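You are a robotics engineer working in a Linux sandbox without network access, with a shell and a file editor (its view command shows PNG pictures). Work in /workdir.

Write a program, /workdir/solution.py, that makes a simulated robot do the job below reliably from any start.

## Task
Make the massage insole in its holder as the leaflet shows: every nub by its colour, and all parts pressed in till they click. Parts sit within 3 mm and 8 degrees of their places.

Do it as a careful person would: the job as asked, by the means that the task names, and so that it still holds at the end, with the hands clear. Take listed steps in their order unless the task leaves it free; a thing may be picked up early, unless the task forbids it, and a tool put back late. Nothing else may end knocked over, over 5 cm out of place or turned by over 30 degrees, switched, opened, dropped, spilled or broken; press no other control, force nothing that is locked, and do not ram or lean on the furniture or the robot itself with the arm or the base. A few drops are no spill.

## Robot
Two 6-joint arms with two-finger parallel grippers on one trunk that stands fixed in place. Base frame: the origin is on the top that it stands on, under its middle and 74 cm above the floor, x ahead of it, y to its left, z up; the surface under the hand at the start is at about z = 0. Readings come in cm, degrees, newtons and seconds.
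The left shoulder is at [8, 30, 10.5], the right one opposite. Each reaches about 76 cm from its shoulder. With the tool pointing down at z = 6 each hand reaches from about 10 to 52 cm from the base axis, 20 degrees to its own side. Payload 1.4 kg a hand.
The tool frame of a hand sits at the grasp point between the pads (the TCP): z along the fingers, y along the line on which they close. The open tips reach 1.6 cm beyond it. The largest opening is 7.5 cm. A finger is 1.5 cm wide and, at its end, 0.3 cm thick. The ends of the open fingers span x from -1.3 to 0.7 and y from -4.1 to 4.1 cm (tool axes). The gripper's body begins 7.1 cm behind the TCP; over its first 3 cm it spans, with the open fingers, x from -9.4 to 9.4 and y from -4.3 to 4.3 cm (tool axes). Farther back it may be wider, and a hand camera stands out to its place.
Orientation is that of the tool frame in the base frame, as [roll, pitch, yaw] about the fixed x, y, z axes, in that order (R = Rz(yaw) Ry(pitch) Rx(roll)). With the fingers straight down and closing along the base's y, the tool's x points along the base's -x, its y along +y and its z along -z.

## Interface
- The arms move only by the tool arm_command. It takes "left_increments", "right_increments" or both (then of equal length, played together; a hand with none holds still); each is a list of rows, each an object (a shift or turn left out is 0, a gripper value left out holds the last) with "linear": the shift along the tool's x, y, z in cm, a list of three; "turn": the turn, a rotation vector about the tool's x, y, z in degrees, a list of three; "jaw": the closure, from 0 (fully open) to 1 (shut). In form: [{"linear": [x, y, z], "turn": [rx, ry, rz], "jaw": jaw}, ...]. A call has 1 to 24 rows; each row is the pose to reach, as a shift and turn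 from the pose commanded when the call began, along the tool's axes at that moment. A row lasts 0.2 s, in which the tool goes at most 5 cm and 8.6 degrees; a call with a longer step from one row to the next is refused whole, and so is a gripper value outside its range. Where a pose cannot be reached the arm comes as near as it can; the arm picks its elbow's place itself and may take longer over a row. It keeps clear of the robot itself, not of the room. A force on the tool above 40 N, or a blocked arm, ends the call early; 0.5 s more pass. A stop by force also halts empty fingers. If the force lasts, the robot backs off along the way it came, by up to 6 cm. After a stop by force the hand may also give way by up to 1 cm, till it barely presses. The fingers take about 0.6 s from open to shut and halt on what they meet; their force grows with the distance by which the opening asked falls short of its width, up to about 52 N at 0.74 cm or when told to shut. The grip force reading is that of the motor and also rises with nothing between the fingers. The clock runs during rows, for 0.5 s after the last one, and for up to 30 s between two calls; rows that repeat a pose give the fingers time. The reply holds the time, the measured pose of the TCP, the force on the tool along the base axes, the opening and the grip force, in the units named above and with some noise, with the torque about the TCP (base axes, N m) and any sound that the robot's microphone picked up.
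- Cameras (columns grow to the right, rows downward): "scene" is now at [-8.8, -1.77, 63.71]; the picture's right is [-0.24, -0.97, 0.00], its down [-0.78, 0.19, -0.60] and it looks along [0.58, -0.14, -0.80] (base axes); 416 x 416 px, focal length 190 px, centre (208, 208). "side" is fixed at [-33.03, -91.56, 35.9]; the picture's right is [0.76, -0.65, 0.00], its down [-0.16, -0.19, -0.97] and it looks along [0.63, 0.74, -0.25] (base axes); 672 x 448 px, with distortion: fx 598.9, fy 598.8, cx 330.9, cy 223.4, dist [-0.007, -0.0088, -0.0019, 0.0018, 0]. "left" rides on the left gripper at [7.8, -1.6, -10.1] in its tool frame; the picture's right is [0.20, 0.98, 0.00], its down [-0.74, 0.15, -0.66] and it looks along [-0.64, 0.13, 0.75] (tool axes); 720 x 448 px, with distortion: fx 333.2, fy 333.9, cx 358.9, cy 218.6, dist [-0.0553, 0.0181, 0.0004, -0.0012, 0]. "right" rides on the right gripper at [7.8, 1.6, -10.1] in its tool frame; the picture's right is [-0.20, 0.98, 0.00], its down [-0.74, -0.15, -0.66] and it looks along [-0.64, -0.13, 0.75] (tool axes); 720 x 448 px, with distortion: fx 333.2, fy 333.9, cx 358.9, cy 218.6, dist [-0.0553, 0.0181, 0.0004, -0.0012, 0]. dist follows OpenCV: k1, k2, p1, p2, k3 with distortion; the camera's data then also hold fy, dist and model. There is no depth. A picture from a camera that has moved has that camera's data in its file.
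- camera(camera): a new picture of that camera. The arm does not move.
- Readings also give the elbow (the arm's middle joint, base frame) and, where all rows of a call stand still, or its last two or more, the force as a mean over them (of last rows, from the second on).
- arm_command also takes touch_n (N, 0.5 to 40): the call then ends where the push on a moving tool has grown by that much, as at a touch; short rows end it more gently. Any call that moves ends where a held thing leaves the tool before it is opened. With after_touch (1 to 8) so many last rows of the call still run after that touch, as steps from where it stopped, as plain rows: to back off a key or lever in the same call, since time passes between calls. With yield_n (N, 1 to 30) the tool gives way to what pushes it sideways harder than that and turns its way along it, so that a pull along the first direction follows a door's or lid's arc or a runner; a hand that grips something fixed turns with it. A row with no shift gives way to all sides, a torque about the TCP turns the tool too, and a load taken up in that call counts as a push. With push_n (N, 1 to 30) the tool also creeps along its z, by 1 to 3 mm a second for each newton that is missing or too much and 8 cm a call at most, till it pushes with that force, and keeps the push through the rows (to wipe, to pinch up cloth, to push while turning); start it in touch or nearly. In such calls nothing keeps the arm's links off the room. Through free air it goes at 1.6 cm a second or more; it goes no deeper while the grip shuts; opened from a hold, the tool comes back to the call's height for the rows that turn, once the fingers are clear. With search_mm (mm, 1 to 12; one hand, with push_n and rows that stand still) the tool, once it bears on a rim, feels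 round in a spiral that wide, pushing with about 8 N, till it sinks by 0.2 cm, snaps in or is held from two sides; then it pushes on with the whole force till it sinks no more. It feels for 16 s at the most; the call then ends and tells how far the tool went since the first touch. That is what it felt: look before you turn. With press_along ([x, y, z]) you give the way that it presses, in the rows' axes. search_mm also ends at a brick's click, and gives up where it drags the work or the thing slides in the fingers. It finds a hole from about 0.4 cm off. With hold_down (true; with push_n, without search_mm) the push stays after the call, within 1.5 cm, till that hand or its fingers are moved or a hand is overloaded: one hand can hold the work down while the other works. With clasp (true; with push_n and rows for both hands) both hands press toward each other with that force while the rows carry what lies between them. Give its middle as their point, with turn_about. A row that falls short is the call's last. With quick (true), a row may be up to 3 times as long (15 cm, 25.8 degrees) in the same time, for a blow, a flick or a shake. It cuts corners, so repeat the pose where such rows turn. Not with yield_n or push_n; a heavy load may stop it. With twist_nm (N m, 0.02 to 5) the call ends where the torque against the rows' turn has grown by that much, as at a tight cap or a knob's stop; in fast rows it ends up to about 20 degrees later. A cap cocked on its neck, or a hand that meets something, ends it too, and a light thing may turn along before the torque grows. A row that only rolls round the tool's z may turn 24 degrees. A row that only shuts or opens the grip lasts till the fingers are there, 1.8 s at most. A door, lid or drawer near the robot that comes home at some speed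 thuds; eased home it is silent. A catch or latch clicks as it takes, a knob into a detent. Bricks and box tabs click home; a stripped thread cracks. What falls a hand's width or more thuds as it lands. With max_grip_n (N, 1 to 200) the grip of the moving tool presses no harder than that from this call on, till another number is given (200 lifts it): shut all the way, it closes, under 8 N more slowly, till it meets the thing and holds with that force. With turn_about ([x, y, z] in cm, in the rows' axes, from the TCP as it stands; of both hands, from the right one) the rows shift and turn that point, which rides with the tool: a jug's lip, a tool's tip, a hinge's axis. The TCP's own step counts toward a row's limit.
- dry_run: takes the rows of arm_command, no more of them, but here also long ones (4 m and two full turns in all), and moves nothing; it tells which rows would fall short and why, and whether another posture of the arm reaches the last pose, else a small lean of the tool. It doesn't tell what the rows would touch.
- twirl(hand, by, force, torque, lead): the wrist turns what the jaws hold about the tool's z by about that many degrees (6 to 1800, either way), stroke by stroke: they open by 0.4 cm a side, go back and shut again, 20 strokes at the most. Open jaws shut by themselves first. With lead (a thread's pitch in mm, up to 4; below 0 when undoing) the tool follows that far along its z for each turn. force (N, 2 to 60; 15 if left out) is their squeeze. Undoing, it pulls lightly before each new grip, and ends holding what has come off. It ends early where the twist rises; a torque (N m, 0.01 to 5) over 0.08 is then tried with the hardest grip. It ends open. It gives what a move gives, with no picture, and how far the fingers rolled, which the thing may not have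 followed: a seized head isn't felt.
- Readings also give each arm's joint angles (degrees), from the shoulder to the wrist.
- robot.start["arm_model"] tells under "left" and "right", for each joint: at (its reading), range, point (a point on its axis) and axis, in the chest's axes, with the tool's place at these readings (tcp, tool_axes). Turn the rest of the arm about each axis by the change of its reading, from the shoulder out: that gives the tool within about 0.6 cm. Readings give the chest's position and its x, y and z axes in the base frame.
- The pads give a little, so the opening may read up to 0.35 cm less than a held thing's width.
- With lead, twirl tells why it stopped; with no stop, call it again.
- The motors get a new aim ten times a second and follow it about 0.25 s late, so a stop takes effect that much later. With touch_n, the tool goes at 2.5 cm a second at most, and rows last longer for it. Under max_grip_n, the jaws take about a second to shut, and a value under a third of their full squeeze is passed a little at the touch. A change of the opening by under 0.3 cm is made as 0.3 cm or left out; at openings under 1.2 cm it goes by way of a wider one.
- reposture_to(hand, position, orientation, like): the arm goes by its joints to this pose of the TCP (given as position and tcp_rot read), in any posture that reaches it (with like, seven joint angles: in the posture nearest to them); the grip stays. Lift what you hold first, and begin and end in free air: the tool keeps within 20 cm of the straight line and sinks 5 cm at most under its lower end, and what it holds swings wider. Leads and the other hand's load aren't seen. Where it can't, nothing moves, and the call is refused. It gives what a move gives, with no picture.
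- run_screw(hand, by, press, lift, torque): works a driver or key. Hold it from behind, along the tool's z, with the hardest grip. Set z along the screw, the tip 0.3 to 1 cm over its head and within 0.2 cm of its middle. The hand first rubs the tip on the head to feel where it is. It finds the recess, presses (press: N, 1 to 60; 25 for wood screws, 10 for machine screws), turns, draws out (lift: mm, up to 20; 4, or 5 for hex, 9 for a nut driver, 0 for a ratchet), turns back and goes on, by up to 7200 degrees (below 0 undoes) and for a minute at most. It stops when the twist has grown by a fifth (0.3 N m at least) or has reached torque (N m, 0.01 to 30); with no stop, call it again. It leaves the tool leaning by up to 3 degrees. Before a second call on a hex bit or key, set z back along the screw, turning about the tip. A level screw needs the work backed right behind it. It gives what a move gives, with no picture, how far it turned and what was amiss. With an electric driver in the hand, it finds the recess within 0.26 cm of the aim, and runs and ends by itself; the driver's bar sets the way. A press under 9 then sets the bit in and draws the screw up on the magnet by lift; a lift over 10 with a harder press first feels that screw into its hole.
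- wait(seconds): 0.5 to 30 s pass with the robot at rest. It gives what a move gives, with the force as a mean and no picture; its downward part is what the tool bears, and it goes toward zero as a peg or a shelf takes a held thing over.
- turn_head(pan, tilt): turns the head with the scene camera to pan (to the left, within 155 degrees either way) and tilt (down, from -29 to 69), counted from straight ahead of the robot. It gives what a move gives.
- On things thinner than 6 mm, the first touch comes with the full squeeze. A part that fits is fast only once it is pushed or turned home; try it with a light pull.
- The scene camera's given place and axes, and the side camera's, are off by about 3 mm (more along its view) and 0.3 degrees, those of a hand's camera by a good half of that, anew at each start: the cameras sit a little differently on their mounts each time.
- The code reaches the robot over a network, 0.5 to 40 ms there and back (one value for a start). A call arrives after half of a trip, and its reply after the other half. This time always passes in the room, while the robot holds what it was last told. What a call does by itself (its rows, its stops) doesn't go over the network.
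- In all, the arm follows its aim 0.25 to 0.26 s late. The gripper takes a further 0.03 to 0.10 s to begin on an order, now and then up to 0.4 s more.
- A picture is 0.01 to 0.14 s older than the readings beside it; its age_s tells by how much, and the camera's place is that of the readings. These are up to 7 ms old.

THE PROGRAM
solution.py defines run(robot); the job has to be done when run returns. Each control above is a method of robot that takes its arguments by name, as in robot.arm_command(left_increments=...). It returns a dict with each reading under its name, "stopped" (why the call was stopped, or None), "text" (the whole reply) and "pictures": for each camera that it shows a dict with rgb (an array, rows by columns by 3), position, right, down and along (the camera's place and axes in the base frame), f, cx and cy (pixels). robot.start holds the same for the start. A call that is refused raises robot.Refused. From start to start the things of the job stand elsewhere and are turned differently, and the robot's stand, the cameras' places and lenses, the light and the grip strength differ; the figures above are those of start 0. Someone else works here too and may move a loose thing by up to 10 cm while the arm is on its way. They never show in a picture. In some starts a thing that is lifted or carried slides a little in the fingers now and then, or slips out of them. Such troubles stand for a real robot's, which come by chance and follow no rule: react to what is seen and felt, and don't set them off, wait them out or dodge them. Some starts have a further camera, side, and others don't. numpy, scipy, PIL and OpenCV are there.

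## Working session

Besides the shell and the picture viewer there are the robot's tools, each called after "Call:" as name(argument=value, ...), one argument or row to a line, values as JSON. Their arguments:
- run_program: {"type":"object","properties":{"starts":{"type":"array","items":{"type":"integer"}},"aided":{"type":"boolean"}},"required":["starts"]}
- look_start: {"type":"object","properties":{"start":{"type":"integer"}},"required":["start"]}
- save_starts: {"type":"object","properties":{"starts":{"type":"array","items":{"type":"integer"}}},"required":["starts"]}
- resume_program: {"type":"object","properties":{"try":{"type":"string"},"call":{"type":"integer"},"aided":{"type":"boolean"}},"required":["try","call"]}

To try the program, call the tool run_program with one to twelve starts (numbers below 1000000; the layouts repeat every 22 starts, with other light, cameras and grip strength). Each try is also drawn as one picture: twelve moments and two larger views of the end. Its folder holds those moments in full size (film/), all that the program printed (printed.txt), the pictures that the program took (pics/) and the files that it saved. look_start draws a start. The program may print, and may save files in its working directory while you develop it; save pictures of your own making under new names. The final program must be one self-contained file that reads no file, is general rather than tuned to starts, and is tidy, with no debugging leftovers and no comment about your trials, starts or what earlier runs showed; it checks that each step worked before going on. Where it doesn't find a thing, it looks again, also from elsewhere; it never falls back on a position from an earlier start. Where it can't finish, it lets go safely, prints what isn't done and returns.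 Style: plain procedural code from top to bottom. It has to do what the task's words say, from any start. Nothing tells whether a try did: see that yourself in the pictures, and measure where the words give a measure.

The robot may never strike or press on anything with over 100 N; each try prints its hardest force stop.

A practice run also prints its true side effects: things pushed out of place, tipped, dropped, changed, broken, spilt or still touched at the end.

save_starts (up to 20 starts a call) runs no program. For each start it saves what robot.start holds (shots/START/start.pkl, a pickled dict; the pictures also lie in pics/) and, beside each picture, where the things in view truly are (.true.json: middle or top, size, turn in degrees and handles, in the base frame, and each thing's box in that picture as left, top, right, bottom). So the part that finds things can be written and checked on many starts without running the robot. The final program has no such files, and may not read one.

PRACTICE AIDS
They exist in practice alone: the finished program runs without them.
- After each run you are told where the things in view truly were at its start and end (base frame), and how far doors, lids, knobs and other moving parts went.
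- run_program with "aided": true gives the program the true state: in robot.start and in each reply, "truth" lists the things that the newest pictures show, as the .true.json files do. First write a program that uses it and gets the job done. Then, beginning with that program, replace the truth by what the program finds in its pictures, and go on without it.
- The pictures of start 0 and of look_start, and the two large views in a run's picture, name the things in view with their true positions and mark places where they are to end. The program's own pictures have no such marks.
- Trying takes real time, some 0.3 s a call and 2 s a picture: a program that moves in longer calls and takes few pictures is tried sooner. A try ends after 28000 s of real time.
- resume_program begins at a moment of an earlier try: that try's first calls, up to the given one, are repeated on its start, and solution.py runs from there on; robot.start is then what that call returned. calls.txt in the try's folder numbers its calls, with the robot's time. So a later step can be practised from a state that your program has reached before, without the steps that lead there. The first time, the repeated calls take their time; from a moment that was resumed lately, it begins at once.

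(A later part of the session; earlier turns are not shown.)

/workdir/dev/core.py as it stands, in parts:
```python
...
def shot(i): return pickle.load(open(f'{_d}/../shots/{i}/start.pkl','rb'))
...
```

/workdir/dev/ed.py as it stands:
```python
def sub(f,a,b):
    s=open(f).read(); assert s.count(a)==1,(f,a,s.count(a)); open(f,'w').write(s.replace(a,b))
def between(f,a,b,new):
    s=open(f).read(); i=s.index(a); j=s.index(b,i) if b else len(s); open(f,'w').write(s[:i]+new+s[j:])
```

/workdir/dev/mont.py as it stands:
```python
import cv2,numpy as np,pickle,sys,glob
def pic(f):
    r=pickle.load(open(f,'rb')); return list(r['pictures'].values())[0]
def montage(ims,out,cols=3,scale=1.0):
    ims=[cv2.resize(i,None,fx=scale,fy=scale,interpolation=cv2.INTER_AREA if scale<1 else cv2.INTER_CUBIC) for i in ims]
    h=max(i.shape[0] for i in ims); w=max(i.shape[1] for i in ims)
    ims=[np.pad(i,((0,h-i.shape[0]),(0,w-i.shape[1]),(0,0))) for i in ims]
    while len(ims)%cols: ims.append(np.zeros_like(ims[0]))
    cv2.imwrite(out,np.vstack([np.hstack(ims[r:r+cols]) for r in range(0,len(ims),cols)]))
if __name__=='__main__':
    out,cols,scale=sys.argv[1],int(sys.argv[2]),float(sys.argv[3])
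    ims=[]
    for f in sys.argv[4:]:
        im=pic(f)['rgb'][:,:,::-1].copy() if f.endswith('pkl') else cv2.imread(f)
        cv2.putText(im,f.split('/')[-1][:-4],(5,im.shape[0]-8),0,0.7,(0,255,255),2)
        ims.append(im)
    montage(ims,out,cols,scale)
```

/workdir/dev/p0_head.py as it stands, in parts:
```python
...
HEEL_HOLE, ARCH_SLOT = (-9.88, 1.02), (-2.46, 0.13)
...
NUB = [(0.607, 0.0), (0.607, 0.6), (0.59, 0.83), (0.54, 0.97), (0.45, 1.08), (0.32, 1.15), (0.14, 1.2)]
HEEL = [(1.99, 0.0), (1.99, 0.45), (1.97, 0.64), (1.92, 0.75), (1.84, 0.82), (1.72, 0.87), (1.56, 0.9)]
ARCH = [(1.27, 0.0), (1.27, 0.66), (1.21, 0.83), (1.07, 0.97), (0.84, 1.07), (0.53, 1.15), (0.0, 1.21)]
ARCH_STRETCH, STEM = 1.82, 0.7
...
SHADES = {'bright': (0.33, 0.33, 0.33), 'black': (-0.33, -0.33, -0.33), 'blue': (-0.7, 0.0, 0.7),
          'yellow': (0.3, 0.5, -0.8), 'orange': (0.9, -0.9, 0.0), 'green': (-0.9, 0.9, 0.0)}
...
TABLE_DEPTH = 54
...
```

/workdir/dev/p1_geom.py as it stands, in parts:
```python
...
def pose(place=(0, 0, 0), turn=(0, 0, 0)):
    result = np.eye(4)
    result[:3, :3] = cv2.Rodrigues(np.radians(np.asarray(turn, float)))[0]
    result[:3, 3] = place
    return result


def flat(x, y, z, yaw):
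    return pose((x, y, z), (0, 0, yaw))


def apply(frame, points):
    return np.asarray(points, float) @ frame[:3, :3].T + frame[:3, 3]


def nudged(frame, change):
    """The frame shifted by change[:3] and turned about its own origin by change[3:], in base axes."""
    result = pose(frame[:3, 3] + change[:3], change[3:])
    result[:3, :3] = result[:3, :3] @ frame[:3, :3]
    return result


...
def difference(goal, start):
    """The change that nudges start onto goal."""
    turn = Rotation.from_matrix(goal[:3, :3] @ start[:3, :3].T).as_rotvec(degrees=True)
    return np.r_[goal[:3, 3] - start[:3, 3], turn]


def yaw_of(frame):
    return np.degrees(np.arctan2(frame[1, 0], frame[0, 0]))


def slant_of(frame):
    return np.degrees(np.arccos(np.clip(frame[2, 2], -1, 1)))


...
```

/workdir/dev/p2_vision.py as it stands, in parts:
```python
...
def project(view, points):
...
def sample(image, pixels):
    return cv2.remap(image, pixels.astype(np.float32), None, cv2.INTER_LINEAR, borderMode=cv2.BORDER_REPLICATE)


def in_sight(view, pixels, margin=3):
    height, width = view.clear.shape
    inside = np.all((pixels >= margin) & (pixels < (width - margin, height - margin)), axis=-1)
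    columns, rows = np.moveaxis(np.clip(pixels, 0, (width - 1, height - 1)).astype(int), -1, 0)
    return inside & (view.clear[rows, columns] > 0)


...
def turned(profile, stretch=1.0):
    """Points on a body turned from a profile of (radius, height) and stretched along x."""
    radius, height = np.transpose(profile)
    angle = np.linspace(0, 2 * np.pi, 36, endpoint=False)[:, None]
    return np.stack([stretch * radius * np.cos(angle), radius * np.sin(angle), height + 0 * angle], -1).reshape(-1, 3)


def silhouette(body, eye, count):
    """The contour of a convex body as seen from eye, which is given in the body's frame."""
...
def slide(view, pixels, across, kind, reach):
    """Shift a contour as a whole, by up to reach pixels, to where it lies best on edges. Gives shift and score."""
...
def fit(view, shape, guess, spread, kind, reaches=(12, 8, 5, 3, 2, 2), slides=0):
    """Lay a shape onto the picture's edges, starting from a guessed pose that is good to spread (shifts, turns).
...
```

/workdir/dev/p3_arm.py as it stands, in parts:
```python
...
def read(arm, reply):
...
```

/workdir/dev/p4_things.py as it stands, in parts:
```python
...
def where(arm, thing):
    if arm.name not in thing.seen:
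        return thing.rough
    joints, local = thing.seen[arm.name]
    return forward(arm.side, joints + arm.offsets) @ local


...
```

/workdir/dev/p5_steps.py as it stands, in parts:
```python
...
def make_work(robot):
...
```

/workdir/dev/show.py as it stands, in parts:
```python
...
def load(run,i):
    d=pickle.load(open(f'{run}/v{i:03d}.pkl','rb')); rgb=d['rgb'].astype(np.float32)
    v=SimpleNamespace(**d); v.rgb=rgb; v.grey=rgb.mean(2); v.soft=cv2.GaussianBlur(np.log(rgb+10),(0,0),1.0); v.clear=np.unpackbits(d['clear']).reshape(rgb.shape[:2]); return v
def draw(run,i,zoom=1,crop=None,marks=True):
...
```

```bash
cd /workdir/dev; cat show.py; cat d1.py core.py | head -60; ls ../runs | tail -8; ls ../runs/020_start0 | head -20
```

```text
import sys,os
from core import *
from mont import montage
def load(run,i):
    d=pickle.load(open(f'{run}/v{i:03d}.pkl','rb')); rgb=d['rgb'].astype(np.float32)
    v=SimpleNamespace(**d); v.rgb=rgb; v.grey=rgb.mean(2); v.soft=cv2.GaussianBlur(np.log(rgb+10),(0,0),1.0); v.clear=np.unpackbits(d['clear']).reshape(rgb.shape[:2]); return v
def draw(run,i,zoom=1,crop=None,marks=True):
    v=load(run,i); im=v.rgb.astype(np.uint8)[:,:,::-1].copy()
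    g=min(2.0,150/np.percentile(im,90)); im=np.clip(im*max(g,1),0,255).astype(np.uint8)
    x0,y0,x1,y1=crop or (0,0,im.shape[1],im.shape[0])
    im=cv2.resize(im[y0:y1,x0:x1],None,fx=zoom,fy=zoom,interpolation=cv2.INTER_CUBIC)
    f=f'{run}/v{i:03d}.fits'; k=0
    if marks and os.path.exists(f):
        f=open(f,'rb')
        while True:
            try: px=pickle.load(f)
            except EOFError: break
            for p in px: cv2.circle(im,tuple((((p-(x0,y0)+.5)*zoom-.5)*16).astype(int).tolist()),12,[(0,0,255),(0,255,0),(255,0,255),(255,255,0)][k%4],-1,cv2.LINE_AA,4)
            k+=1
    cv2.putText(im,str(i),(5,im.shape[0]-8),0,0.7,(0,255,255),2); return im
if __name__=='__main__':
    # show.py run cols zoom crop|- idx...
    run=sorted(glob.glob(f'/workdir/runs/{sys.argv[1]}*'))[-1]; crop=None if sys.argv[4]=='-' else (240,60,480,260) if sys.argv[4]=='tip' else tuple(map(int,sys.argv[4].split(',')))
    montage([draw(run,int(i.rstrip('n')),float(sys.argv[3]),crop,not i.endswith('n')) for i in sys.argv[5:]],'/workdir/tmp/a.png',int(sys.argv[2]))
from show import *
ims=[]
for run in sorted(glob.glob('/workdir/runs/020*')):
    R=pickle.load(open(run+'/drops.pkl','rb')); known=[]
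    for r in R:
        allt=[t for _,T in r['views'] for t in T if t['name'].startswith(r['name'].split()[0]) and 'board' not in t['name']]
        new=[t for t in allt if not (abs(t['centre'][2]-2.1)<.05 and t['tilt']<3 and 'nub' in t['name']) and not any(k['name']==t['name'] and np.linalg.norm(np.subtract(k['centre'],t['centre']))<.6 for k in known)]
        if not new: print(run[-6:],r['name'],r['mode'],r['at'],'none'); continue
        t=min(new,key=lambda t:np.linalg.norm(t['centre'][:2]-r['at'][:2])); known.append(t); r['true']=t
        print(run[-6:],r['name'],r['mode'],r['at'],'->',t['centre'],'tilt',t['tilt'],'yaw',t['yaw'],t['size'],t['foot_top_z'],'d %.1f'%np.linalg.norm(t['centre'][:2]-r['at'][:2]))
        i=r['views'][1][0]; v=load(run,i); c=np.clip(project(v,np.array(t['centre'])).astype(int),(50,40),(670,408)); ims.append(draw(run,i,2,(c[0]-50,c[1]-40,c[0]+50,c[1]+40),False))
    pickle.dump(R,open(run+'/drops2.pkl','wb'))
montage(ims,'/workdir/tmp/a.png',7)
import os,glob,pickle,json,time
_d=os.path.dirname(os.path.abspath(__file__))
for _f in sorted(glob.glob(_d+'/p[0-9]_*.py')): exec(compile(open(_f).read(),_f,'exec'))
np.set_printoptions(linewidth=200,precision=2,suppress=True)
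def shot(i): return pickle.load(open(f'{_d}/../shots/{i}/start.pkl','rb'))
def truth(i):
    out=[]
    for f in glob.glob(f'{_d}/../shots/{i}/pics/*.true.json'):
        for t in json.load(open(f))['things']:
            if not any(t['name']==o['name'] and t['centre']==o['centre'] for o in out): out.append(t)
    return out
def tpose(things,name):
    t=[t for t in things if t['name']==name][0]
    if name=='insole holder': return flat(*t['centre'][:2],2.0,t['yaw']+90)@pose((0,-.8,0))
    return flat(*t['centre'][:2],t['foot_top_z'][1],t['yaw']+90)
018_start29
018_start30
018_start31
019_start31
020_start0
020_start3
020_start7
020_start9
calls.txt
drops.pkl
drops2.pkl
film
film.png
log.txt
pics
printed.txt
solution.py
v001.fits
v001.pkl
v002.fits
v002.pkl
v003.fits
v003.pkl
v004.fits
v004.pkl
v005.fits
v005.pkl
v006.fits
```

```bash
cd /workdir/dev; cat > d2.py <<'E'
from show import *
ims=[]
for run in sorted(glob.glob('/workdir/runs/020*')):
    R=pickle.load(open(run+'/drops2.pkl','rb'))
    for r in R[2:4]:
        ims+= [draw(run,i,0.7,None,False) for i,_ in r['views']]
montage(ims[:12],'/workdir/tmp/a.png',3)
E
python3 d2.py; python3 d1.py | cut -c1-150; cp ../tmp/a.png ../tmp/b.png; python3 d2.py
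```

```text
start0 heel cushion hover [ 21.59 -20.01   6.9 ] -> [21.7, -19.7, 3.6] tilt 20 yaw -88.0 [4.0, 4.0, 1.6] [2.1, 5.1] d 0.3
start0 arch support transit [37.65  1.4   7.96] -> [38.3, 0.5, 1.9] tilt 0 yaw -92.0 [2.6, 4.7, 1.9] [0.9, 2.8] d 1.1
start0 black nub transit [ 24.84 -39.51   7.98] -> [24.3, -40.3, 1.9] tilt 0 yaw -71.0 [1.2, 1.2, 1.9] [0.9, 2.8] d 1.0
start0 black nub low [ 33.09 -18.91   5.88] -> [32.7, -20.6, 3.4] tilt 90 yaw -50.0 [1.2, 1.2, 1.9] [2.7, 4.2] d 1.7
start0 blue nub hover [ 35.85 -18.78   6.8 ] -> [36.4, -19.7, 3.2] tilt 0 yaw -41.0 [1.2, 1.2, 1.9] [2.2, 4.1] d 1.1
start0 yellow nub hover [ 35.27 -16.16   6.64] -> [36.1, -17.2, 3.8] tilt 0 yaw 19.0 [1.2, 1.2, 1.9] [2.8, 4.7] d 1.3
start0 black nub low [ 38.44 -18.4    6.02] -> [40.3, -18.8, 3.4] tilt 90 yaw -61.0 [1.2, 1.2, 1.9] [2.6, 4.3] d 1.9
start0 blue nub transit [ 37.18 -35.48   7.95] -> [37.4, -37.1, 1.9] tilt 0 yaw -73.0 [1.2, 1.2, 1.9] [0.9, 2.8] d 1.6
start0 yellow nub low [ 38.5  -21.48   5.8 ] -> [38.5, -21.5, 3.4] tilt 90 yaw -145.0 [1.2, 1.2, 1.9] [2.7, 4.1] d 0.0
start3 heel cushion transit [29.85 23.35  7.99] -> [29.6, 22.3, 1.7] tilt 2 yaw -86.0 [4.0, 4.0, 1.6] [0.8, 2.7] d 1.1
start3 arch support hover [27.81  4.79  6.54] -> [27.8, 4.6, 3.8] tilt 0 yaw -90.0 [2.6, 4.7, 1.9] [2.8, 4.7] d 0.2
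start3 black nub hover [26.07  5.81  7.04] -> [24.3, 5.6, 3.2] tilt 0 yaw -14.0 [1.2, 1.2, 1.9] [2.2, 4.1] d 1.8
start3 black nub transit [ 36.28 -17.41   7.94] -> [38.6, -11.3, 1.5] tilt 90 yaw -33.0 [1.2, 1.2, 1.9] [0.7, 2.4] d 6.5
start3 blue nub transit [38.16 -4.42  7.99] -> [35.0, -2.8, 0.6] tilt 90 yaw -42.0 [1.2, 1.2, 1.9] [-0.2, 1.5] d 3.6
start3 yellow nub hover [36.58  7.12  6.87] -> [34.9, 7.0, 3.8] tilt 0 yaw -163.0 [1.2, 1.2, 1.9] [2.8, 4.7] d 1.7
start3 black nub low [39.74  5.39  5.61] -> [38.0, 5.5, 3.8] tilt 0 yaw -92.0 [1.2, 1.2, 1.9] [2.8, 4.7] d 1.7
start3 blue nub transit [41.83 -4.21  7.98] -> [40.8, -3.1, 0.6] tilt 90 yaw 1.0 [1.2, 1.2, 1.9] [-0.2, 1.5] d 1.5
start3 yellow nub transit [ 32.7  -15.69   7.99] -> [30.8, -17.1, 1.8] tilt 152 yaw 36.0 [1.2, 1.2, 1.9] [0.6, 3.1] d 2.4
start7 heel cushion low [ 23.78 -18.08   5.77] -> [22.9, -18.6, 3.6] tilt 0 yaw -92.0 [4.0, 4.0, 1.6] [2.8, 4.5] d 1.0
start7 arch support low [ 31.7  -18.56   6.21] -> [30.6, -19.3, 3.8] tilt 0 yaw -89.0 [2.6, 4.7, 1.9] [2.8, 4.7] d 1.3
start7 black nub hover [ 28.16 -19.09   6.68] -> [26.4, -19.2, 3.2] tilt 0 yaw 3.0 [1.2, 1.2, 1.9] [2.2, 4.1] d 1.8
start7 black nub hover [ 36.29 -19.83   6.85] -> [35.0, -18.8, 3.4] tilt 90 yaw -16.0 [1.2, 1.2, 1.9] [2.6, 4.2] d 1.6
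start7 blue nub hover [ 39.14 -19.12   6.85] -> [38.1, -20.4, 3.4] tilt 90 yaw 27.0 [1.2, 1.2, 1.9] [2.6, 4.3] d 1.6
start7 yellow nub transit [ 36.81 -27.46   8.  ] -> [39.0, -28.5, 0.6] tilt 90 yaw -66.0 [1.2, 1.2, 1.9] [-0.2, 1.4] d 2.4
start7 black nub hover [ 42.   -19.06   6.89] -> [41.6, -18.9, 3.4] tilt 90 yaw -89.0 [1.2, 1.2, 1.9] [2.8, 4.1] d 0.4
start7 blue nub transit [ 42.62 -24.88   7.95] -> [48.2, -33.5, 0.6] tilt 90 yaw 161.0 [1.2, 1.2, 1.9] [-0.1, 1.3] d 10.3
start7 yellow nub hover [ 41.93 -22.27   6.81] -> [40.0, -21.2, 3.4] tilt 90 yaw 19.0 [1.2, 1.2, 1.9] [2.6, 4.3] d 2.2
start9 heel cushion hover [22.87  7.74  6.76] -> [22.0, 7.9, 3.5] tilt 18 yaw -96.0 [4.0, 4.0, 1.6] [2.1, 5.0] d 0.9
start9 arch support transit [38.44 24.6   7.83] -> [37.8, 25.2, 1.9] tilt 2 yaw -88.0 [2.6, 4.7, 1.9] [0.9, 2.9] d 0.9
start9 black nub hover [24.99  7.9   7.28] -> [25.5, 7.7, 3.2] tilt 0 yaw -42.0 [1.2, 1.2, 1.9] [2.2, 4.1] d 0.5
start9 black nub transit [33.13  4.23  7.99] -> [34.1, 4.1, 3.8] tilt 0 yaw -76.0 [1.2, 1.2, 1.9] [2.8, 4.7] d 1.0
start9 blue nub hover [36.21  7.07  7.17] -> [36.0, 7.6, 3.4] tilt 90 yaw -128.0 [1.2, 1.2, 1.9] [2.7, 4.2] d 0.6
start9 yellow nub transit [ 26.06 -13.43   8.01] -> [28.0, -17.0, 1.5] tilt 90 yaw 19.0 [1.2, 1.2, 1.9] [0.8, 2.2] d 4.1
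start9 black nub hover [39.36  7.12  7.14] -> [40.2, 7.0, 3.8] tilt 0 yaw -15.0 [1.2, 1.2, 1.9] [2.8, 4.7] d 0.8
start9 blue nub hover [38.76  9.92  7.16] -> [39.0, 11.1, 3.4] tilt 90 yaw 26.0 [1.2, 1.2, 1.9] [2.8, 4.1] d 1.2
start9 yellow nub hover [38.64  3.96  7.21] -> [39.2, 5.2, 3.4] tilt 90 yaw 9.0 [1.2, 1.2, 1.9] [2.7, 4.1] d 1.4
```

View /workdir/tmp/a.png

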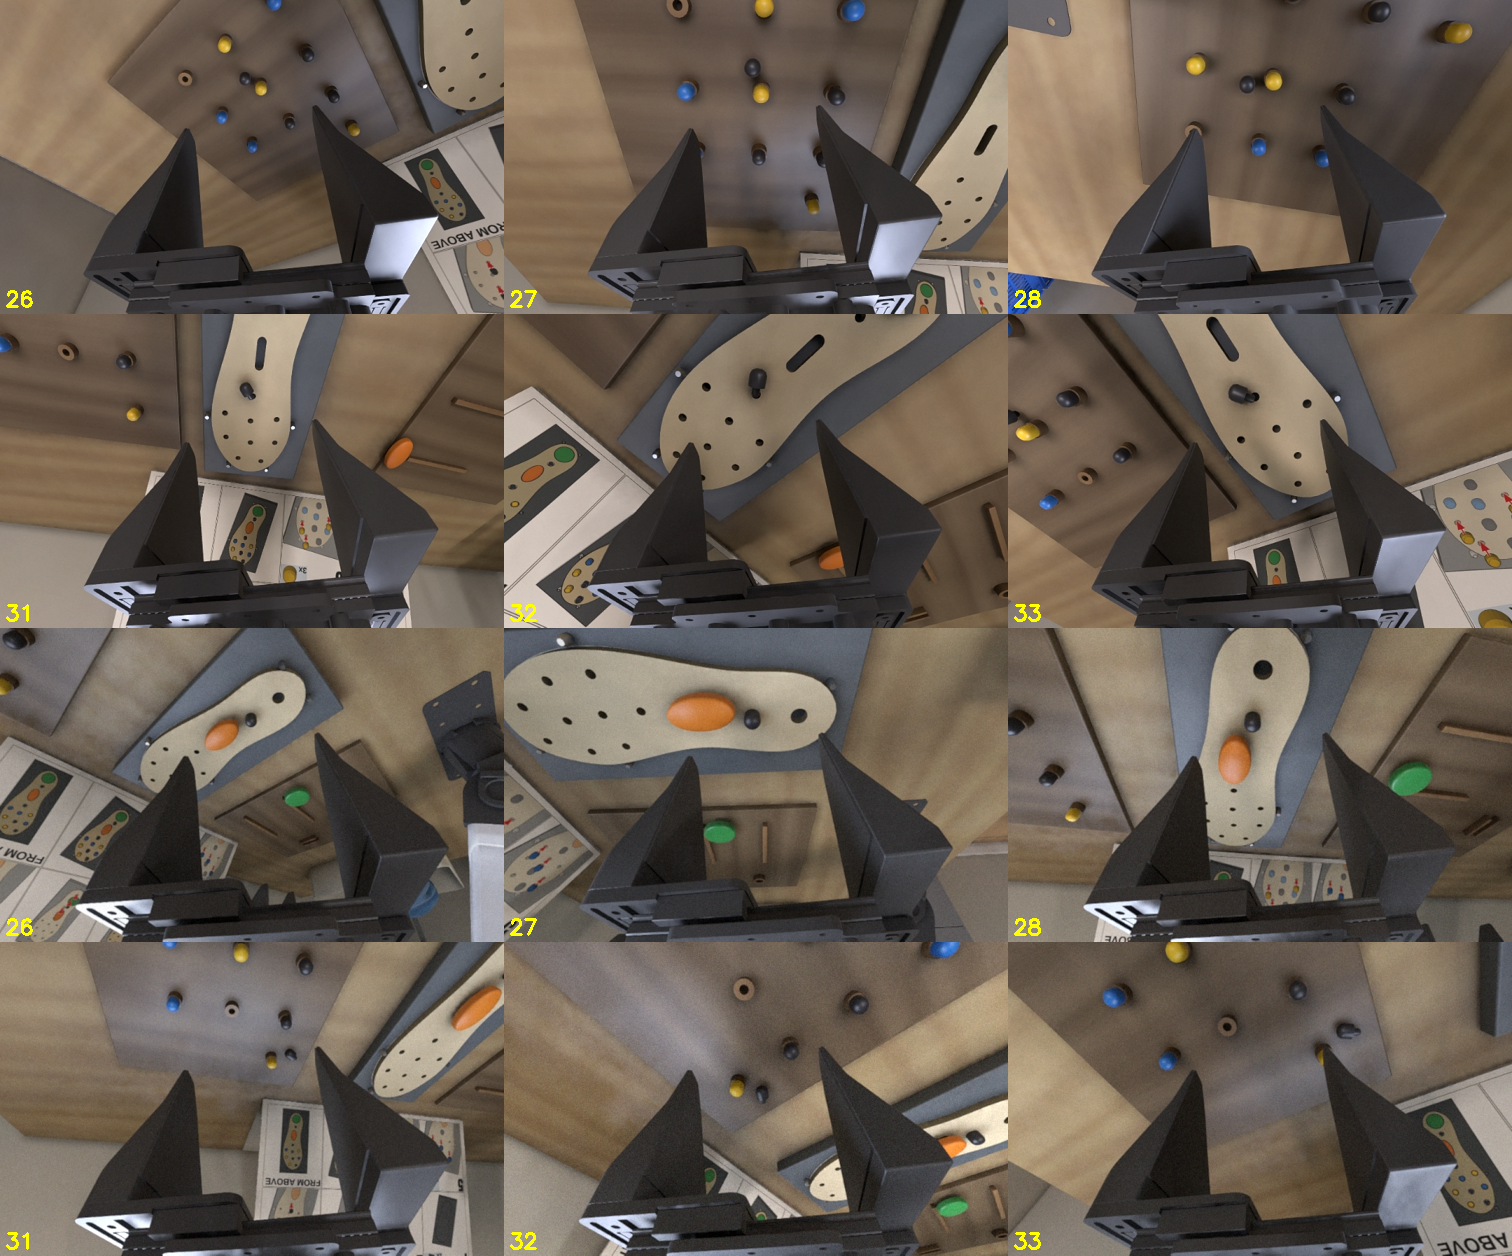

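View /workdir/tmp/b.png

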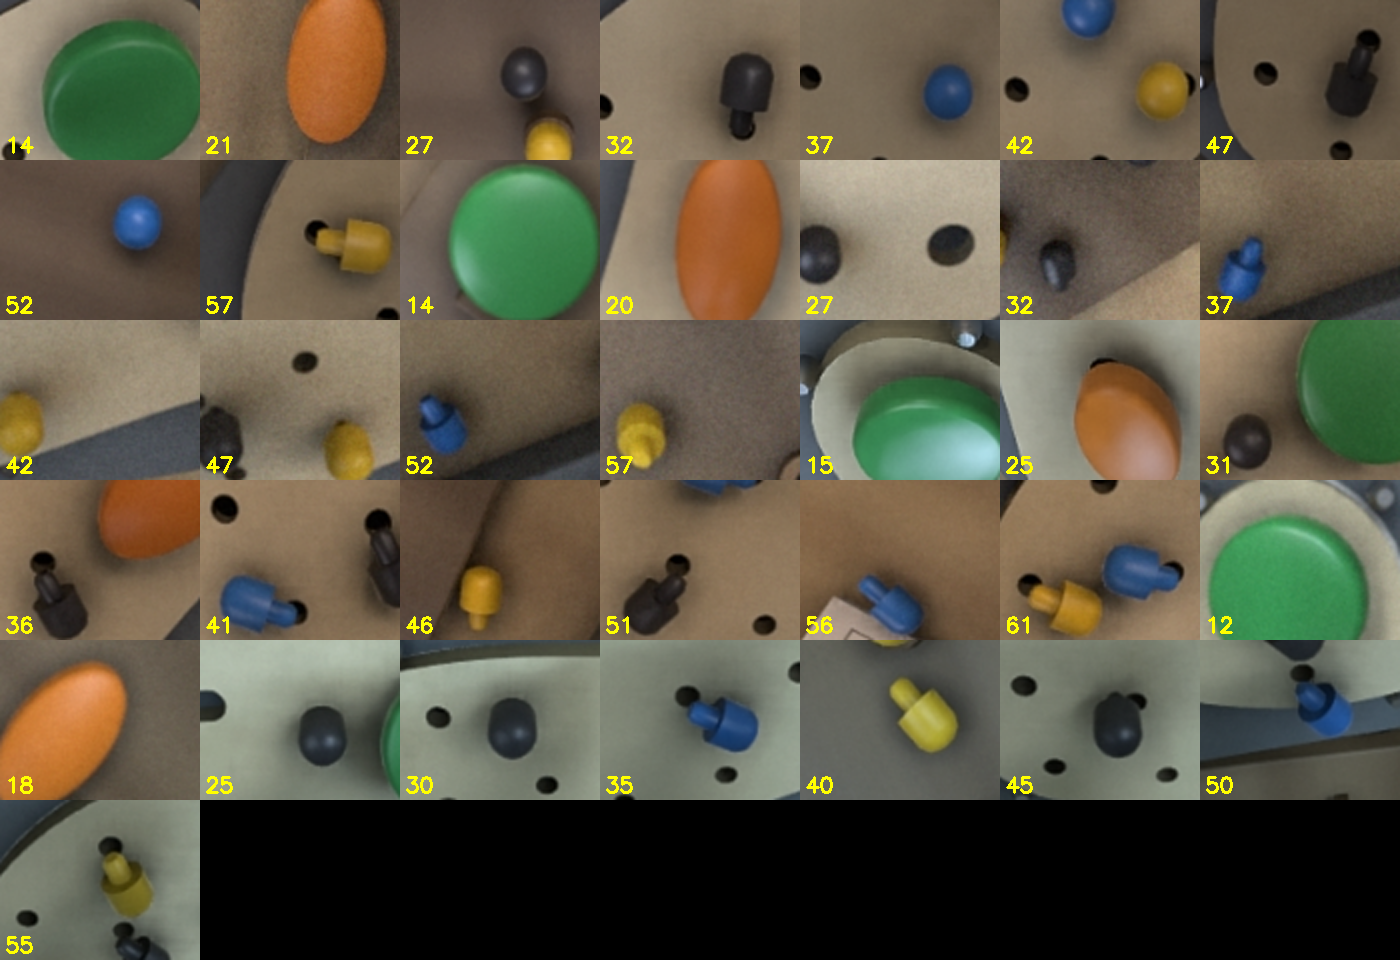

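```bash
cd /workdir/dev; cp -r . old/v3 2>/dev/null; cat > loose.py <<'E'

def part_contour(part, eye):
    """The silhouettes of a part's head and stem, without what each covers of the other."""
    head, stem = silhouette(part.body, eye, 60), silhouette(part.stem, eye, 24)

    def beside(rows, other):
        outward = np.cross(other[:, 3:], other[:, :3] - eye)
        return rows[np.max((rows[:, :3] - eye) @ outward.T, axis=1) > 0]

    return [np.vstack([beside(head, stem), beside(stem, head)])]


def find_spots(views, part, centre, radius, taken):
    """Places round centre where most views show a patch of a part's colour and size, the likeliest first."""
    steps = np.arange(-radius, radius, 0.2)
    places = np.stack(np.meshgrid(centre[0] + steps, centre[1] + steps, np.arange(0.6, 4.3, 0.3)), -1)
    places = places.reshape(len(steps), -1, 3)
    ring, scores = turned([(1, 0)])[::3, :2], []
    for view in views:
        tint, pixels = view.soft @ np.float32(SHADES[part.colour]), project(view, places)
        scale = view.focal / ((places - view.camera[:3, 3]) @ view.camera[:3, 2]).clip(1)[..., None]
        inner, outer = (np.array([sample(tint, pixels + size * scale * point) for point in ring])
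                        for size in (0.65 * part.half_size[1], 1.35 * part.half_size[0]))
        contrast = np.mean(np.tanh((np.minimum(inner, inner.mean(0)) - outer) / 0.25).clip(0), 0)
        scores.append(np.where(in_sight(view, pixels), contrast, 0.25))
    scores = np.prod(scores, 0) * (places[..., 0] < TABLE_DEPTH)
    spots = []
    for _ in range(4):
        for place in taken + spots:
            scores[np.linalg.norm(places - place, axis=-1) < 1.0] = 0
        spots.append(places.reshape(-1, 3)[scores.argmax()])
    return spots


def fit_loose(views, part, middle):
    """How a part stands or lies with the middle of its head at a place. Gives a score and a pose."""
    def shape(eye):
        return part_contour(part, eye)

    def match(frame, reach):
        total = 0
        for view in views:
            rows = shape(apply(np.linalg.inv(frame), view.camera[:3, 3]))[0]
            pixels, across = outline_in(view, apply(frame, rows[:, :3]), apply(frame, rows[:, :3] + 0.05 * rows[:, 3:]))
            total += slide(view, pixels, across, part.colour, reach)[1] if in_sight(view, pixels).mean() > 0.7 else 0.3
        return total / len(views)

    seeds = [flat(*middle, yaw) @ pose(turn=(0, slant, 0)) @ pose((0, 0, -MIDDLE))
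             for slant in (0, 90) for yaw in range(0, 360, 15)]
    frame = max(seeds, key=lambda seed: match(seed, 8))
    for reaches, turn in (((14, 8, 5, 3), 10), ((6, 4, 2, 2), 5)):
        fits = [fit(view, shape, frame, [0.4] * 3 + [turn] * 3, part.colour, reaches) for view in views]
        weights = [np.linalg.inv(found.covariance + np.diag(np.square([0.1] * 3 + [1] * 3))) * found.share ** 2 + 1e-6 * np.eye(6)
                   for found in fits]
        change = sum(weight @ difference(found.pose, frame) for weight, found in zip(weights, fits))
        frame = nudged(frame, np.linalg.solve(sum(weights), change))
    return match(frame, 4), frame, [round(f.share,2) for f in fits]


def outline_in(view, points, ahead):
    """The pixels of a contour, and the outward direction at each."""
    pixels = project(view, points)
    along = project(view, ahead) - pixels
    return pixels, along[:, ::-1] * (-1, 1) / (np.linalg.norm(along, axis=1, keepdims=True) + 1e-9)
MIDDLE = 0.55
E
cat > d3.py <<'E'
from show import *
exec(open('loose.py').read())
work=make_work(SimpleNamespace(start=shot(0))) if False else None
def mk(name):
    c={'heel':'green','arch':'orange'}.get(name.split()[0],name.split()[0])
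    body=turned(HEEL) if c=='green' else turned(ARCH,ARCH_STRETCH) if c=='orange' else turned(NUB)
    prof=[(0.27,0),(0.27,-0.55),(0.17,-0.7)]
    stem=turned(prof) if 'nub' in name else turned([(0.6,0),(0.6,-.55),(.5,-.7)]) if c=='green' else turned([(0.38,0),(0.38,-.7)],4)
    return SimpleNamespace(name=name,colour=c,body=body,stem=stem,half_size=body[:,:2].max(0))
ims=[]
for run in sorted(glob.glob('/workdir/runs/020*')):
    R=pickle.load(open(run+'/drops2.pkl','rb')); old=[]
    for r in R:
        part=mk(r['name']); views=[load(run,i) for i,_ in r['views']]
        taken=[apply(r['board'],(*s,.55)) for s in r['nubs']]+[apply(r['bed'],(*HEEL_HOLE,0))]+[apply(r['bed'],(ARCH_SLOT[0]+d,ARCH_SLOT[1],0)) for d in (-1,0,1)]
        t0=time.time()
        spots=find_spots(views,part,r['at'],12,(taken if 'nub' in part.name else [])+old)
        res=[fit_loose(views,part,s) for s in spots]
        k=int(np.argmax([x[0] for x in res])); sc,fr,sh=res[k]
        t=r['true']; mid=apply(fr,(0,0,(part.body[:,2].max()-.7)/2))
        print(run[-6:],r['name'][:6],'k',k,'scores',np.array([x[0] for x in res]),sh,'err',mid-t['centre'],'slant %.0f/%d'%(slant_of(fr),t['tilt']),'head %.0f yaw %.0f/%d'%(np.degrees(np.arctan2(fr[1,2],fr[0,2])),yaw_of(fr),t['yaw']),'z %.2f'%apply(fr,(0,0,.55))[2],'%.1fs'%(time.time()-t0))
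        old.append(apply(fr,(0,0,.55)) if np.linalg.norm(mid-t['centre'])<1 else np.array(t['centre']))
        for v,(i,_) in list(zip(views,r['views']))[1:]:
            c=np.clip(project(v,np.array(t['centre'])).astype(int),(50,40),(670,408)); im=draw(run,i,1.5,(c[0]-50,c[1]-40,c[0]+50,c[1]+40),False)
            for p in project(v,apply(fr,part_contour(part,apply(np.linalg.inv(fr),v.camera[:3,3]))[0][:,:3])): cv2.circle(im,tuple((((p-(c-(50,40))+.5)*1.5-.5)*16).astype(int).tolist()),10,(0,0,255),-1,cv2.LINE_AA,4)
            ims.append(im)
montage(ims,'/workdir/tmp/a.png',10)
E
python3 d3.py
```

```text
start0 heel c k 2 scores [0.64 0.64 0.64 0.63] [np.float64(0.71), np.float64(0.71), np.float64(0.71)] err [-0.21  0.37  0.07] slant 21/20 head 95 yaw -27/-88 z 4.10 6.4s
start0 arch s k 0 scores [0.46 0.45 0.21 0.45] [np.float64(0.68), np.float64(0.71), np.float64(0.76)] err [-0.73  0.95  0.01] slant 1/0 head -60 yaw 180/-92 z 2.20 6.1s
start0 black  k 0 scores [0.63 0.53 0.59 0.46] [np.float64(0.67), np.float64(0.56), np.float64(0.48)] err [12.58  7.04  0.64] slant 85/0 head -145 yaw -119/-71 z 2.57 6.8s
start0 black  k 0 scores [0.71 0.49 0.41 0.43] [np.float64(0.76), np.float64(0.74), np.float64(0.79)] err [-0.5  0.9 -0. ] slant 93/90 head -140 yaw 109/-50 z 3.39 7.4s
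start0 blue n k 1 scores [0.72 0.73 0.25 0.71] [np.float64(0.79), np.float64(0.71), np.float64(0.71)] err [-0.49  1.07 -0.34] slant 1/0 head -25 yaw 14/-41 z 3.16 6.8s
start0 yellow k 0 scores [0.69 0.69 0.64 0.21] [np.float64(0.79), np.float64(0.71), np.float64(0.75)] err [-0.89  1.08 -0.16] slant 2/0 head -57 yaw 150/19 z 3.94 6.6s
start0 black  k 0 scores [0.74 0.46 0.74 0.54] [np.float64(0.81), np.float64(0.83), np.float64(0.81)] err [-0.8   0.83 -0.09] slant 90/90 head 29 yaw 104/-61 z 3.31 7.6s
start0 blue n k 2 scores [0.75 0.72 0.75 0.37] [np.float64(0.79), np.float64(0.71), np.float64(0.71)] err [-0.72  0.72  0.04] slant 1/0 head 93 yaw -149/-73 z 2.24 6.5s
start0 yellow k 0 scores [0.69 0.6  0.68 0.64] [np.float64(0.92), np.float64(0.87), np.float64(0.89)] err [-0.61  0.99 -0.24] slant 89/90 head 124 yaw 77/-145 z 3.17 6.3s
start3 heel c k 2 scores [0.63 0.63 0.63 0.63] [np.float64(0.71), np.float64(0.71), np.float64(0.71)] err [-0.11  0.5  -0.01] slant 7/2 head -90 yaw 27/-86 z 2.13 5.8s
start3 arch s k 0 scores [0.47 0.47 0.47 0.47] [np.float64(0.74), np.float64(0.71), np.float64(0.7)] err [-0.04  0.34  0.17] slant 1/0 head 65 yaw -1/-90 z 4.26 6.1s
start3 black  k 1 scores [0.78 0.79 0.54 0.78] [np.float64(0.82), np.float64(0.8), np.float64(0.8)] err [2.08 0.08 0.04] slant 3/0 head -45 yaw -106/-14 z 3.54 6.8s
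start3 black  k 0 scores [0.68 0.65 0.56 0.6 ] [np.float64(0.68), np.float64(0.67), np.float64(0.64)] err [ 1.12 -0.74  0.76] slant 94/90 head 44 yaw -149/-33 z 2.24 6.6s
start3 blue n k 0 scores [0.78 0.77 0.75 0.23] [np.float64(0.77), np.float64(0.85), np.float64(0.81)] err [ 1.96  0.03 -0.13] slant 94/90 head 48 yaw -157/-42 z 0.45 6.7s
start3 yellow k 0 scores [0.77 0.77 0.28 0.3 ] [np.float64(0.8), np.float64(0.79), np.float64(0.74)] err [ 2.08  0.19 -0.11] slant 2/0 head -100 yaw -118/-163 z 3.99 6.4s
start3 black  k 0 scores [0.78 0.66 0.4  0.47] [np.float64(0.74), np.float64(0.75), np.float64(0.69)] err [2.06 0.12 0.01] slant 1/0 head -57 yaw -33/-92 z 4.11 7.5s
start3 blue n k 0 scores [0.75 0.62 0.74 0.44] [np.float64(0.76), np.float64(0.77), np.float64(0.89)] err [ 2.16 -0.09 -0.17] slant 96/90 head 87 yaw -96/1 z 0.39 7.0s
start3 yellow k 1 scores [0.8  0.81 0.71 0.65] [np.float64(0.7), np.float64(0.74), np.float64(0.75)] err [ 1.76 -0.27 -0.07] slant 24/152 head 80 yaw 174/36 z 2.00 6.7s
start7 heel c k 2 scores [0.63 0.63 0.63 0.34] [np.float64(0.75), np.float64(0.71), np.float64(0.74)] err [1.2  0.26 0.19] slant 0/0 head 154 yaw -1/-92 z 4.24 6.2s
start7 arch s k 1 scores [0.55 0.56 0.55 0.55] [np.float64(0.71), np.float64(0.74), np.float64(0.75)] err [ 1.24  0.51 -0.02] slant 0/0 head -124 yaw -179/-89 z 4.07 6.3s
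start7 black  k 0 scores [0.72 0.68 0.68 0.65] [np.float64(0.79), np.float64(0.55), np.float64(0.54)] err [1.43 0.09 0.  ] slant 92/0 head 9 yaw -159/3 z 3.20 6.7s
start7 black  k 2 scores [0.69 0.69 0.69 0.49] [np.float64(0.8), np.float64(0.79), np.float64(0.8)] err [ 1.62  0.06 -0.11] slant 90/90 head 74 yaw 176/-16 z 3.29 7.4s
start7 blue n k 0 scores [0.77 0.77 0.21 0.37] [np.float64(0.76), np.float64(0.89), np.float64(0.81)] err [ 1.56  0.1  -0.16] slant 93/90 head -61 yaw 163/27 z 3.23 7.1s
start7 yellow k 1 scores [0.71 0.77 0.71 0.76] [np.float64(0.79), np.float64(0.77), np.float64(0.82)] err [-0.59 -6.15  1.24] slant 5/90 head -26 yaw 121/-66 z 2.14 7.2s
start7 black  k 0 scores [0.75 0.62 0.75 0.57] [np.float64(0.76), np.float64(0.85), np.float64(0.85)] err [ 1.67  0.02 -0.11] slant 90/90 head 0 yaw 101/-89 z 3.29 7.0s
start7 blue n k 2 scores [0.78 0.64 0.79 0.78] [np.float64(0.87), np.float64(0.92), np.float64(0.83)] err [ 1.71 -0.13 -0.3 ] slant 90/90 head 71 yaw 146/161 z 0.30 7.0s
start7 yellow k 0 scores [0.71 0.54 0.71 0.61] [np.float64(0.82), np.float64(0.74), np.float64(0.89)] err [ 1.58  0.01 -0.21] slant 92/90 head 107 yaw -32/19 z 3.19 6.4s
start9 heel c k 1 scores [0.63 0.64 0.63 0.56] [np.float64(0.74), np.float64(0.67), np.float64(0.73)] err [ 1.06 -0.56  0.06] slant 18/18 head -90 yaw 5/-96 z 3.98 6.1s
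start9 arch s k 2 scores [0.29 0.27 0.29 0.26] [np.float64(0.68), np.float64(0.71), np.float64(0.02)] err [ 1.09 -0.52  0.15] slant 2/2 head -92 yaw -178/-88 z 2.34 6.7s
start9 black  k 0 scores [0.82 0.48 0.53 0.82] [np.float64(0.85), np.float64(0.77), np.float64(0.8)] err [-0.5   0.11  0.14] slant 2/0 head 34 yaw 44/-42 z 3.64 6.9s
start9 black  k 1 scores [0.81 0.81 0.4  0.63] [np.float64(0.86), np.float64(0.8), np.float64(0.76)] err [-0.25  0.09 -0.08] slant 1/0 head 29 yaw -14/-76 z 4.02 6.5s
start9 blue n k 0 scores [0.73 0.72 0.2  0.2 ] [np.float64(0.9), np.float64(0.82), np.float64(0.85)] err [-0.32  0.34 -0.19] slant 91/90 head 141 yaw -94/-128 z 3.20 7.0s
start9 yellow k 0 scores [0.82 0.73 0.74 0.6 ] [np.float64(0.79), np.float64(0.79), np.float64(0.79)] err [10.78  4.    0.59] slant 8/90 head -174 yaw -45/19 z 2.39 7.0s
start9 black  k 0 scores [0.76 0.67 0.76 0.47] [np.float64(0.77), np.float64(0.67), np.float64(0.76)] err [-0.38  0.23  0.01] slant 0/0 head -113 yaw -164/-15 z 4.11 7.0s
start9 blue n k 1 scores [0.57 0.57 0.55 0.56] [np.float64(0.71), np.float64(0.9), np.float64(0.86)] err [-0.29  0.15 -0.09] slant 90/90 head 115 yaw -165/26 z 3.31 7.0s
start9 yellow k 1 scores [0.69 0.7  0.25 0.24] [np.float64(0.79), np.float64(0.9), np.float64(0.89)] err [-0.34  0.22 -0.13] slant 91/90 head 97 yaw -156/9 z 3.27 6.7s
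```

```bash
cd /workdir/dev; python3 - <<'E'
from ed import *
sub('loose.py',"np.cross(other[:, 3:], other[:, :3] - eye)","np.cross(other[:, :3] - eye, other[:, 3:])")
sub('loose.py',"for slant in (0, 90) for","for slant in (0, 90, 150) for")
sub('loose.py',"axis=-1) < 1.0] = 0","axis=-1) < 0.6 + part.half_size[1]] = 0")
sub('loose.py',"[round(f.share,2) for f in fits]","np.array([f.share for f in fits])")
sub('d3.py',"k=int(np.argmax([x[0] for x in res]))","tk=(taken if 'nub' in part.name else [])+old+[np.zeros(3)]; res=[(x[0]*(np.linalg.norm(apply(x[1],(0,0,.55))-tk,axis=1).min()>.9),*x[1:]) for x in res]; k=int(np.argmax([x[0] for x in res]))")
sub('d3.py',"for run in sorted(glob.glob('/workdir/runs/020*')):","for run in sorted(glob.glob('/workdir/runs/020*'))[int(sys.argv[1]):][:1]:")
sub('d3.py',"'/workdir/tmp/a.png',10","'/workdir/tmp/a%s.png'%sys.argv[1],9")
E
nproc; for k in 0 1 2 3; do OMP_NUM_THREADS=1 python3 d3.py $k > /tmp/d3_$k.txt & done; wait; cat /tmp/d3_?.txt; cd ../tmp; python3 -c "
import cv2,numpy as np
cv2.imwrite('a.png',np.vstack([cv2.imread('a%d.png'%k) for k in range(4)]))"
```

```text
2
start0 heel c k 0 scores [0.89 0.49 0.19 0.16] [1. 1. 1.] err [-0.21  0.37  0.07] slant 21/20 head 96 yaw -150/-88 z 4.09 14.3s
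start0 arch s k 0 scores [0.65 0.64 0.31 0.63] [0.92 1.   1.  ] err [-0.71  0.93 -0.04] slant 1/0 head 91 yaw -180/-92 z 2.16 15.0s
start0 black  k 1 scores [0.   0.76 0.6  0.  ] [0.69 0.67 0.7 ] err [6.54 1.39 1.81] slant 157/0 head 135 yaw -42/-71 z 3.44 15.7s
start0 black  k 0 scores [0.85 0.65 0.52 0.63] [0.9  0.9  0.85] err [-0.5   0.91 -0.02] slant 93/90 head -140 yaw 61/-50 z 3.36 16.0s
start0 blue n k 0 scores [0.94 0.94 0.28 0.3 ] [1. 1. 1.] err [-0.54  1.05 -0.21] slant 1/0 head -131 yaw 45/-41 z 3.29 13.5s
start0 yellow k 1 scores [0.88 0.89 0.24 0.22] [1. 1. 1.] err [-0.87  1.08 -0.24] slant 3/0 head -46 yaw 16/19 z 3.86 14.1s
start0 black  k 0 scores [0.9  0.59 0.88 0.58] [0.89 0.83 0.83] err [-0.74  0.88 -0.02] slant 19/90 head 49 yaw 16/-61 z 3.67 13.7s
start0 blue n k 2 scores [0.97 0.96 0.97 0.44] [1. 1. 1.] err [-0.74  0.74  0.12] slant 2/0 head 143 yaw -153/-73 z 2.32 15.2s
start0 yellow k 3 scores [0.83 0.7  0.7  0.84] [1.   0.99 1.  ] err [-0.62  0.99 -0.23] slant 88/90 head 124 yaw 70/-145 z 3.18 15.5s
start3 heel c k 1 scores [0.86 0.87 0.23 0.23] [0.98 1.   1.  ] err [-0.11  0.51  0.27] slant 166/2 head -59 yaw 77/-86 z 1.53 12.8s
start3 arch s k 0 scores [0.68 0.57 0.27 0.33] [1. 1. 1.] err [-0.04  0.36  0.34] slant 176/0 head -104 yaw -1/-90 z 3.84 16.3s
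start3 black  k 0 scores [0.91 0.42 0.91 0.75] [1. 1. 1.] err [2.07 0.07 0.06] slant 2/0 head -71 yaw -17/-14 z 3.56 16.9s
start3 black  k 0 scores [0.79 0.7  0.   0.79] [0.79 0.9  0.96] err [ 1.73 -0.18  0.14] slant 89/90 head -123 yaw -136/-33 z 1.65 15.4s
start3 blue n k 0 scores [0.92 0.92 0.86 0.27] [0.94 1.   0.95] err [ 1.97  0.04 -0.14] slant 94/90 head 48 yaw -101/-42 z 0.44 13.9s
start3 yellow k 0 scores [0.9  0.33 0.35 0.89] [1.   1.   0.98] err [ 2.11  0.21 -0.16] slant 2/0 head -89 yaw -14/-163 z 3.94 13.9s
start3 black  k 0 scores [0.9  0.46 0.74 0.53] [0.95 1.   0.92] err [ 2.08  0.13 -0.01] slant 1/0 head -40 yaw -136/-92 z 4.09 15.0s
start3 blue n k 0 scores [0.92 0.73 0.85 0.53] [0.91 0.95 1.  ] err [ 2.17 -0.06 -0.19] slant 97/90 head 87 yaw -85/1 z 0.37 14.8s
start3 yellow k 0 scores [0.94 0.94 0.92 0.  ] [1. 1. 1.] err [ 1.85 -0.13  0.05] slant 152/152 head -108 yaw 76/36 z 1.59 14.4s
start7 heel c k 0 scores [0.86 0.51 0.12 0.07] [1.   0.97 1.  ] err [1.2  0.26 0.18] slant 0/0 head 146 yaw 89/-92 z 4.23 14.5s
start7 arch s k 0 scores [0.73 0.73 0.45 0.73] [1. 1. 1.] err [ 1.25  0.49 -0.04] slant 0/0 head 112 yaw 1/-89 z 4.06 14.9s
start7 black  k 0 scores [0.93 0.89 0.89 0.33] [1. 1. 1.] err [ 1.62  0.09 -0.07] slant 0/0 head -84 yaw 88/3 z 3.43 15.7s
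start7 black  k 0 scores [0.85 0.85 0.44 0.57] [0.94 0.97 0.91] err [ 1.63  0.07 -0.12] slant 90/90 head 74 yaw -173/-16 z 3.28 15.4s
start7 blue n k 0 scores [0.93 0.92 0.24 0.29] [0.87 0.91 0.98] err [ 1.56  0.1  -0.16] slant 93/90 head -61 yaw 162/27 z 3.23 14.2s
start7 yellow k 1 scores [0.84 0.85 0.   0.  ] [0.98 1.   0.93] err [ 1.23 -0.07  0.16] slant 163/90 head -101 yaw 75/-66 z 0.48 14.4s
start7 black  k 2 scores [0.93 0.78 0.93 0.77] [1.   0.97 0.97] err [ 1.69  0.03 -0.13] slant 89/90 head 0 yaw 78/-89 z 3.28 15.4s
start7 blue n k 2 scores [0.9  0.63 0.93 0.53] [0.88 0.96 1.  ] err [ 1.62 -0.1  -0.18] slant 87/90 head 74 yaw 78/161 z 0.44 14.4s
start7 yellow k 0 scores [0.86 0.64 0.85 0.63] [0.91 0.87 1.  ] err [ 1.59  0.02 -0.21] slant 91/90 head 108 yaw -4/19 z 3.18 14.7s
start9 heel c k 0 scores [0.87 0.62 0.1  0.16] [1.   0.93 1.  ] err [ 1.06 -0.56  0.06] slant 18/18 head -90 yaw -85/-96 z 3.98 15.1s
start9 arch s k 0 scores [0.42 0.41 0.17 0.23] [0.95 1.   0.03] err [ 1.11 -0.52  0.11] slant 1/2 head -127 yaw -178/-88 z 2.30 13.7s
start9 black  k 0 scores [0.96 0.5  0.96 0.  ] [1. 1. 1.] err [-0.52  0.08  0.22] slant 1/0 head -124 yaw 16/-42 z 3.72 17.2s
start9 black  k 1 scores [0.92 0.94 0.39 0.  ] [1.   1.   0.92] err [-0.24  0.09  0.24] slant 179/0 head 141 yaw 0/-76 z 3.74 13.7s
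start9 blue n k 0 scores [0.89 0.84 0.24 0.23] [0.99 0.97 1.  ] err [-0.32  0.33 -0.2 ] slant 91/90 head 141 yaw -115/-128 z 3.19 14.6s
start9 yellow k 1 scores [0.   0.89 0.84 0.  ] [1.   0.96 1.  ] err [-0.53 -0.11 -0.11] slant 91/90 head 108 yaw -52/19 z 1.38 11.5s
start9 black  k 0 scores [0.9  0.9  0.39 0.  ] [1.   0.88 1.  ] err [-0.36  0.24 -0.01] slant 0/0 head -41 yaw 89/-15 z 4.09 15.4s
start9 blue n k 3 scores [0.64 0.52 0.   0.67] [0.86 0.18 1.  ] err [-0.02  0.33  0.01] slant 90/90 head 115 yaw -147/26 z 3.41 14.8s
start9 yellow k 0 scores [0.86 0.85 0.26 0.23] [0.92 0.97 0.99] err [-0.34  0.22 -0.12] slant 91/90 head 97 yaw -120/9 z 3.27 16.1s
```

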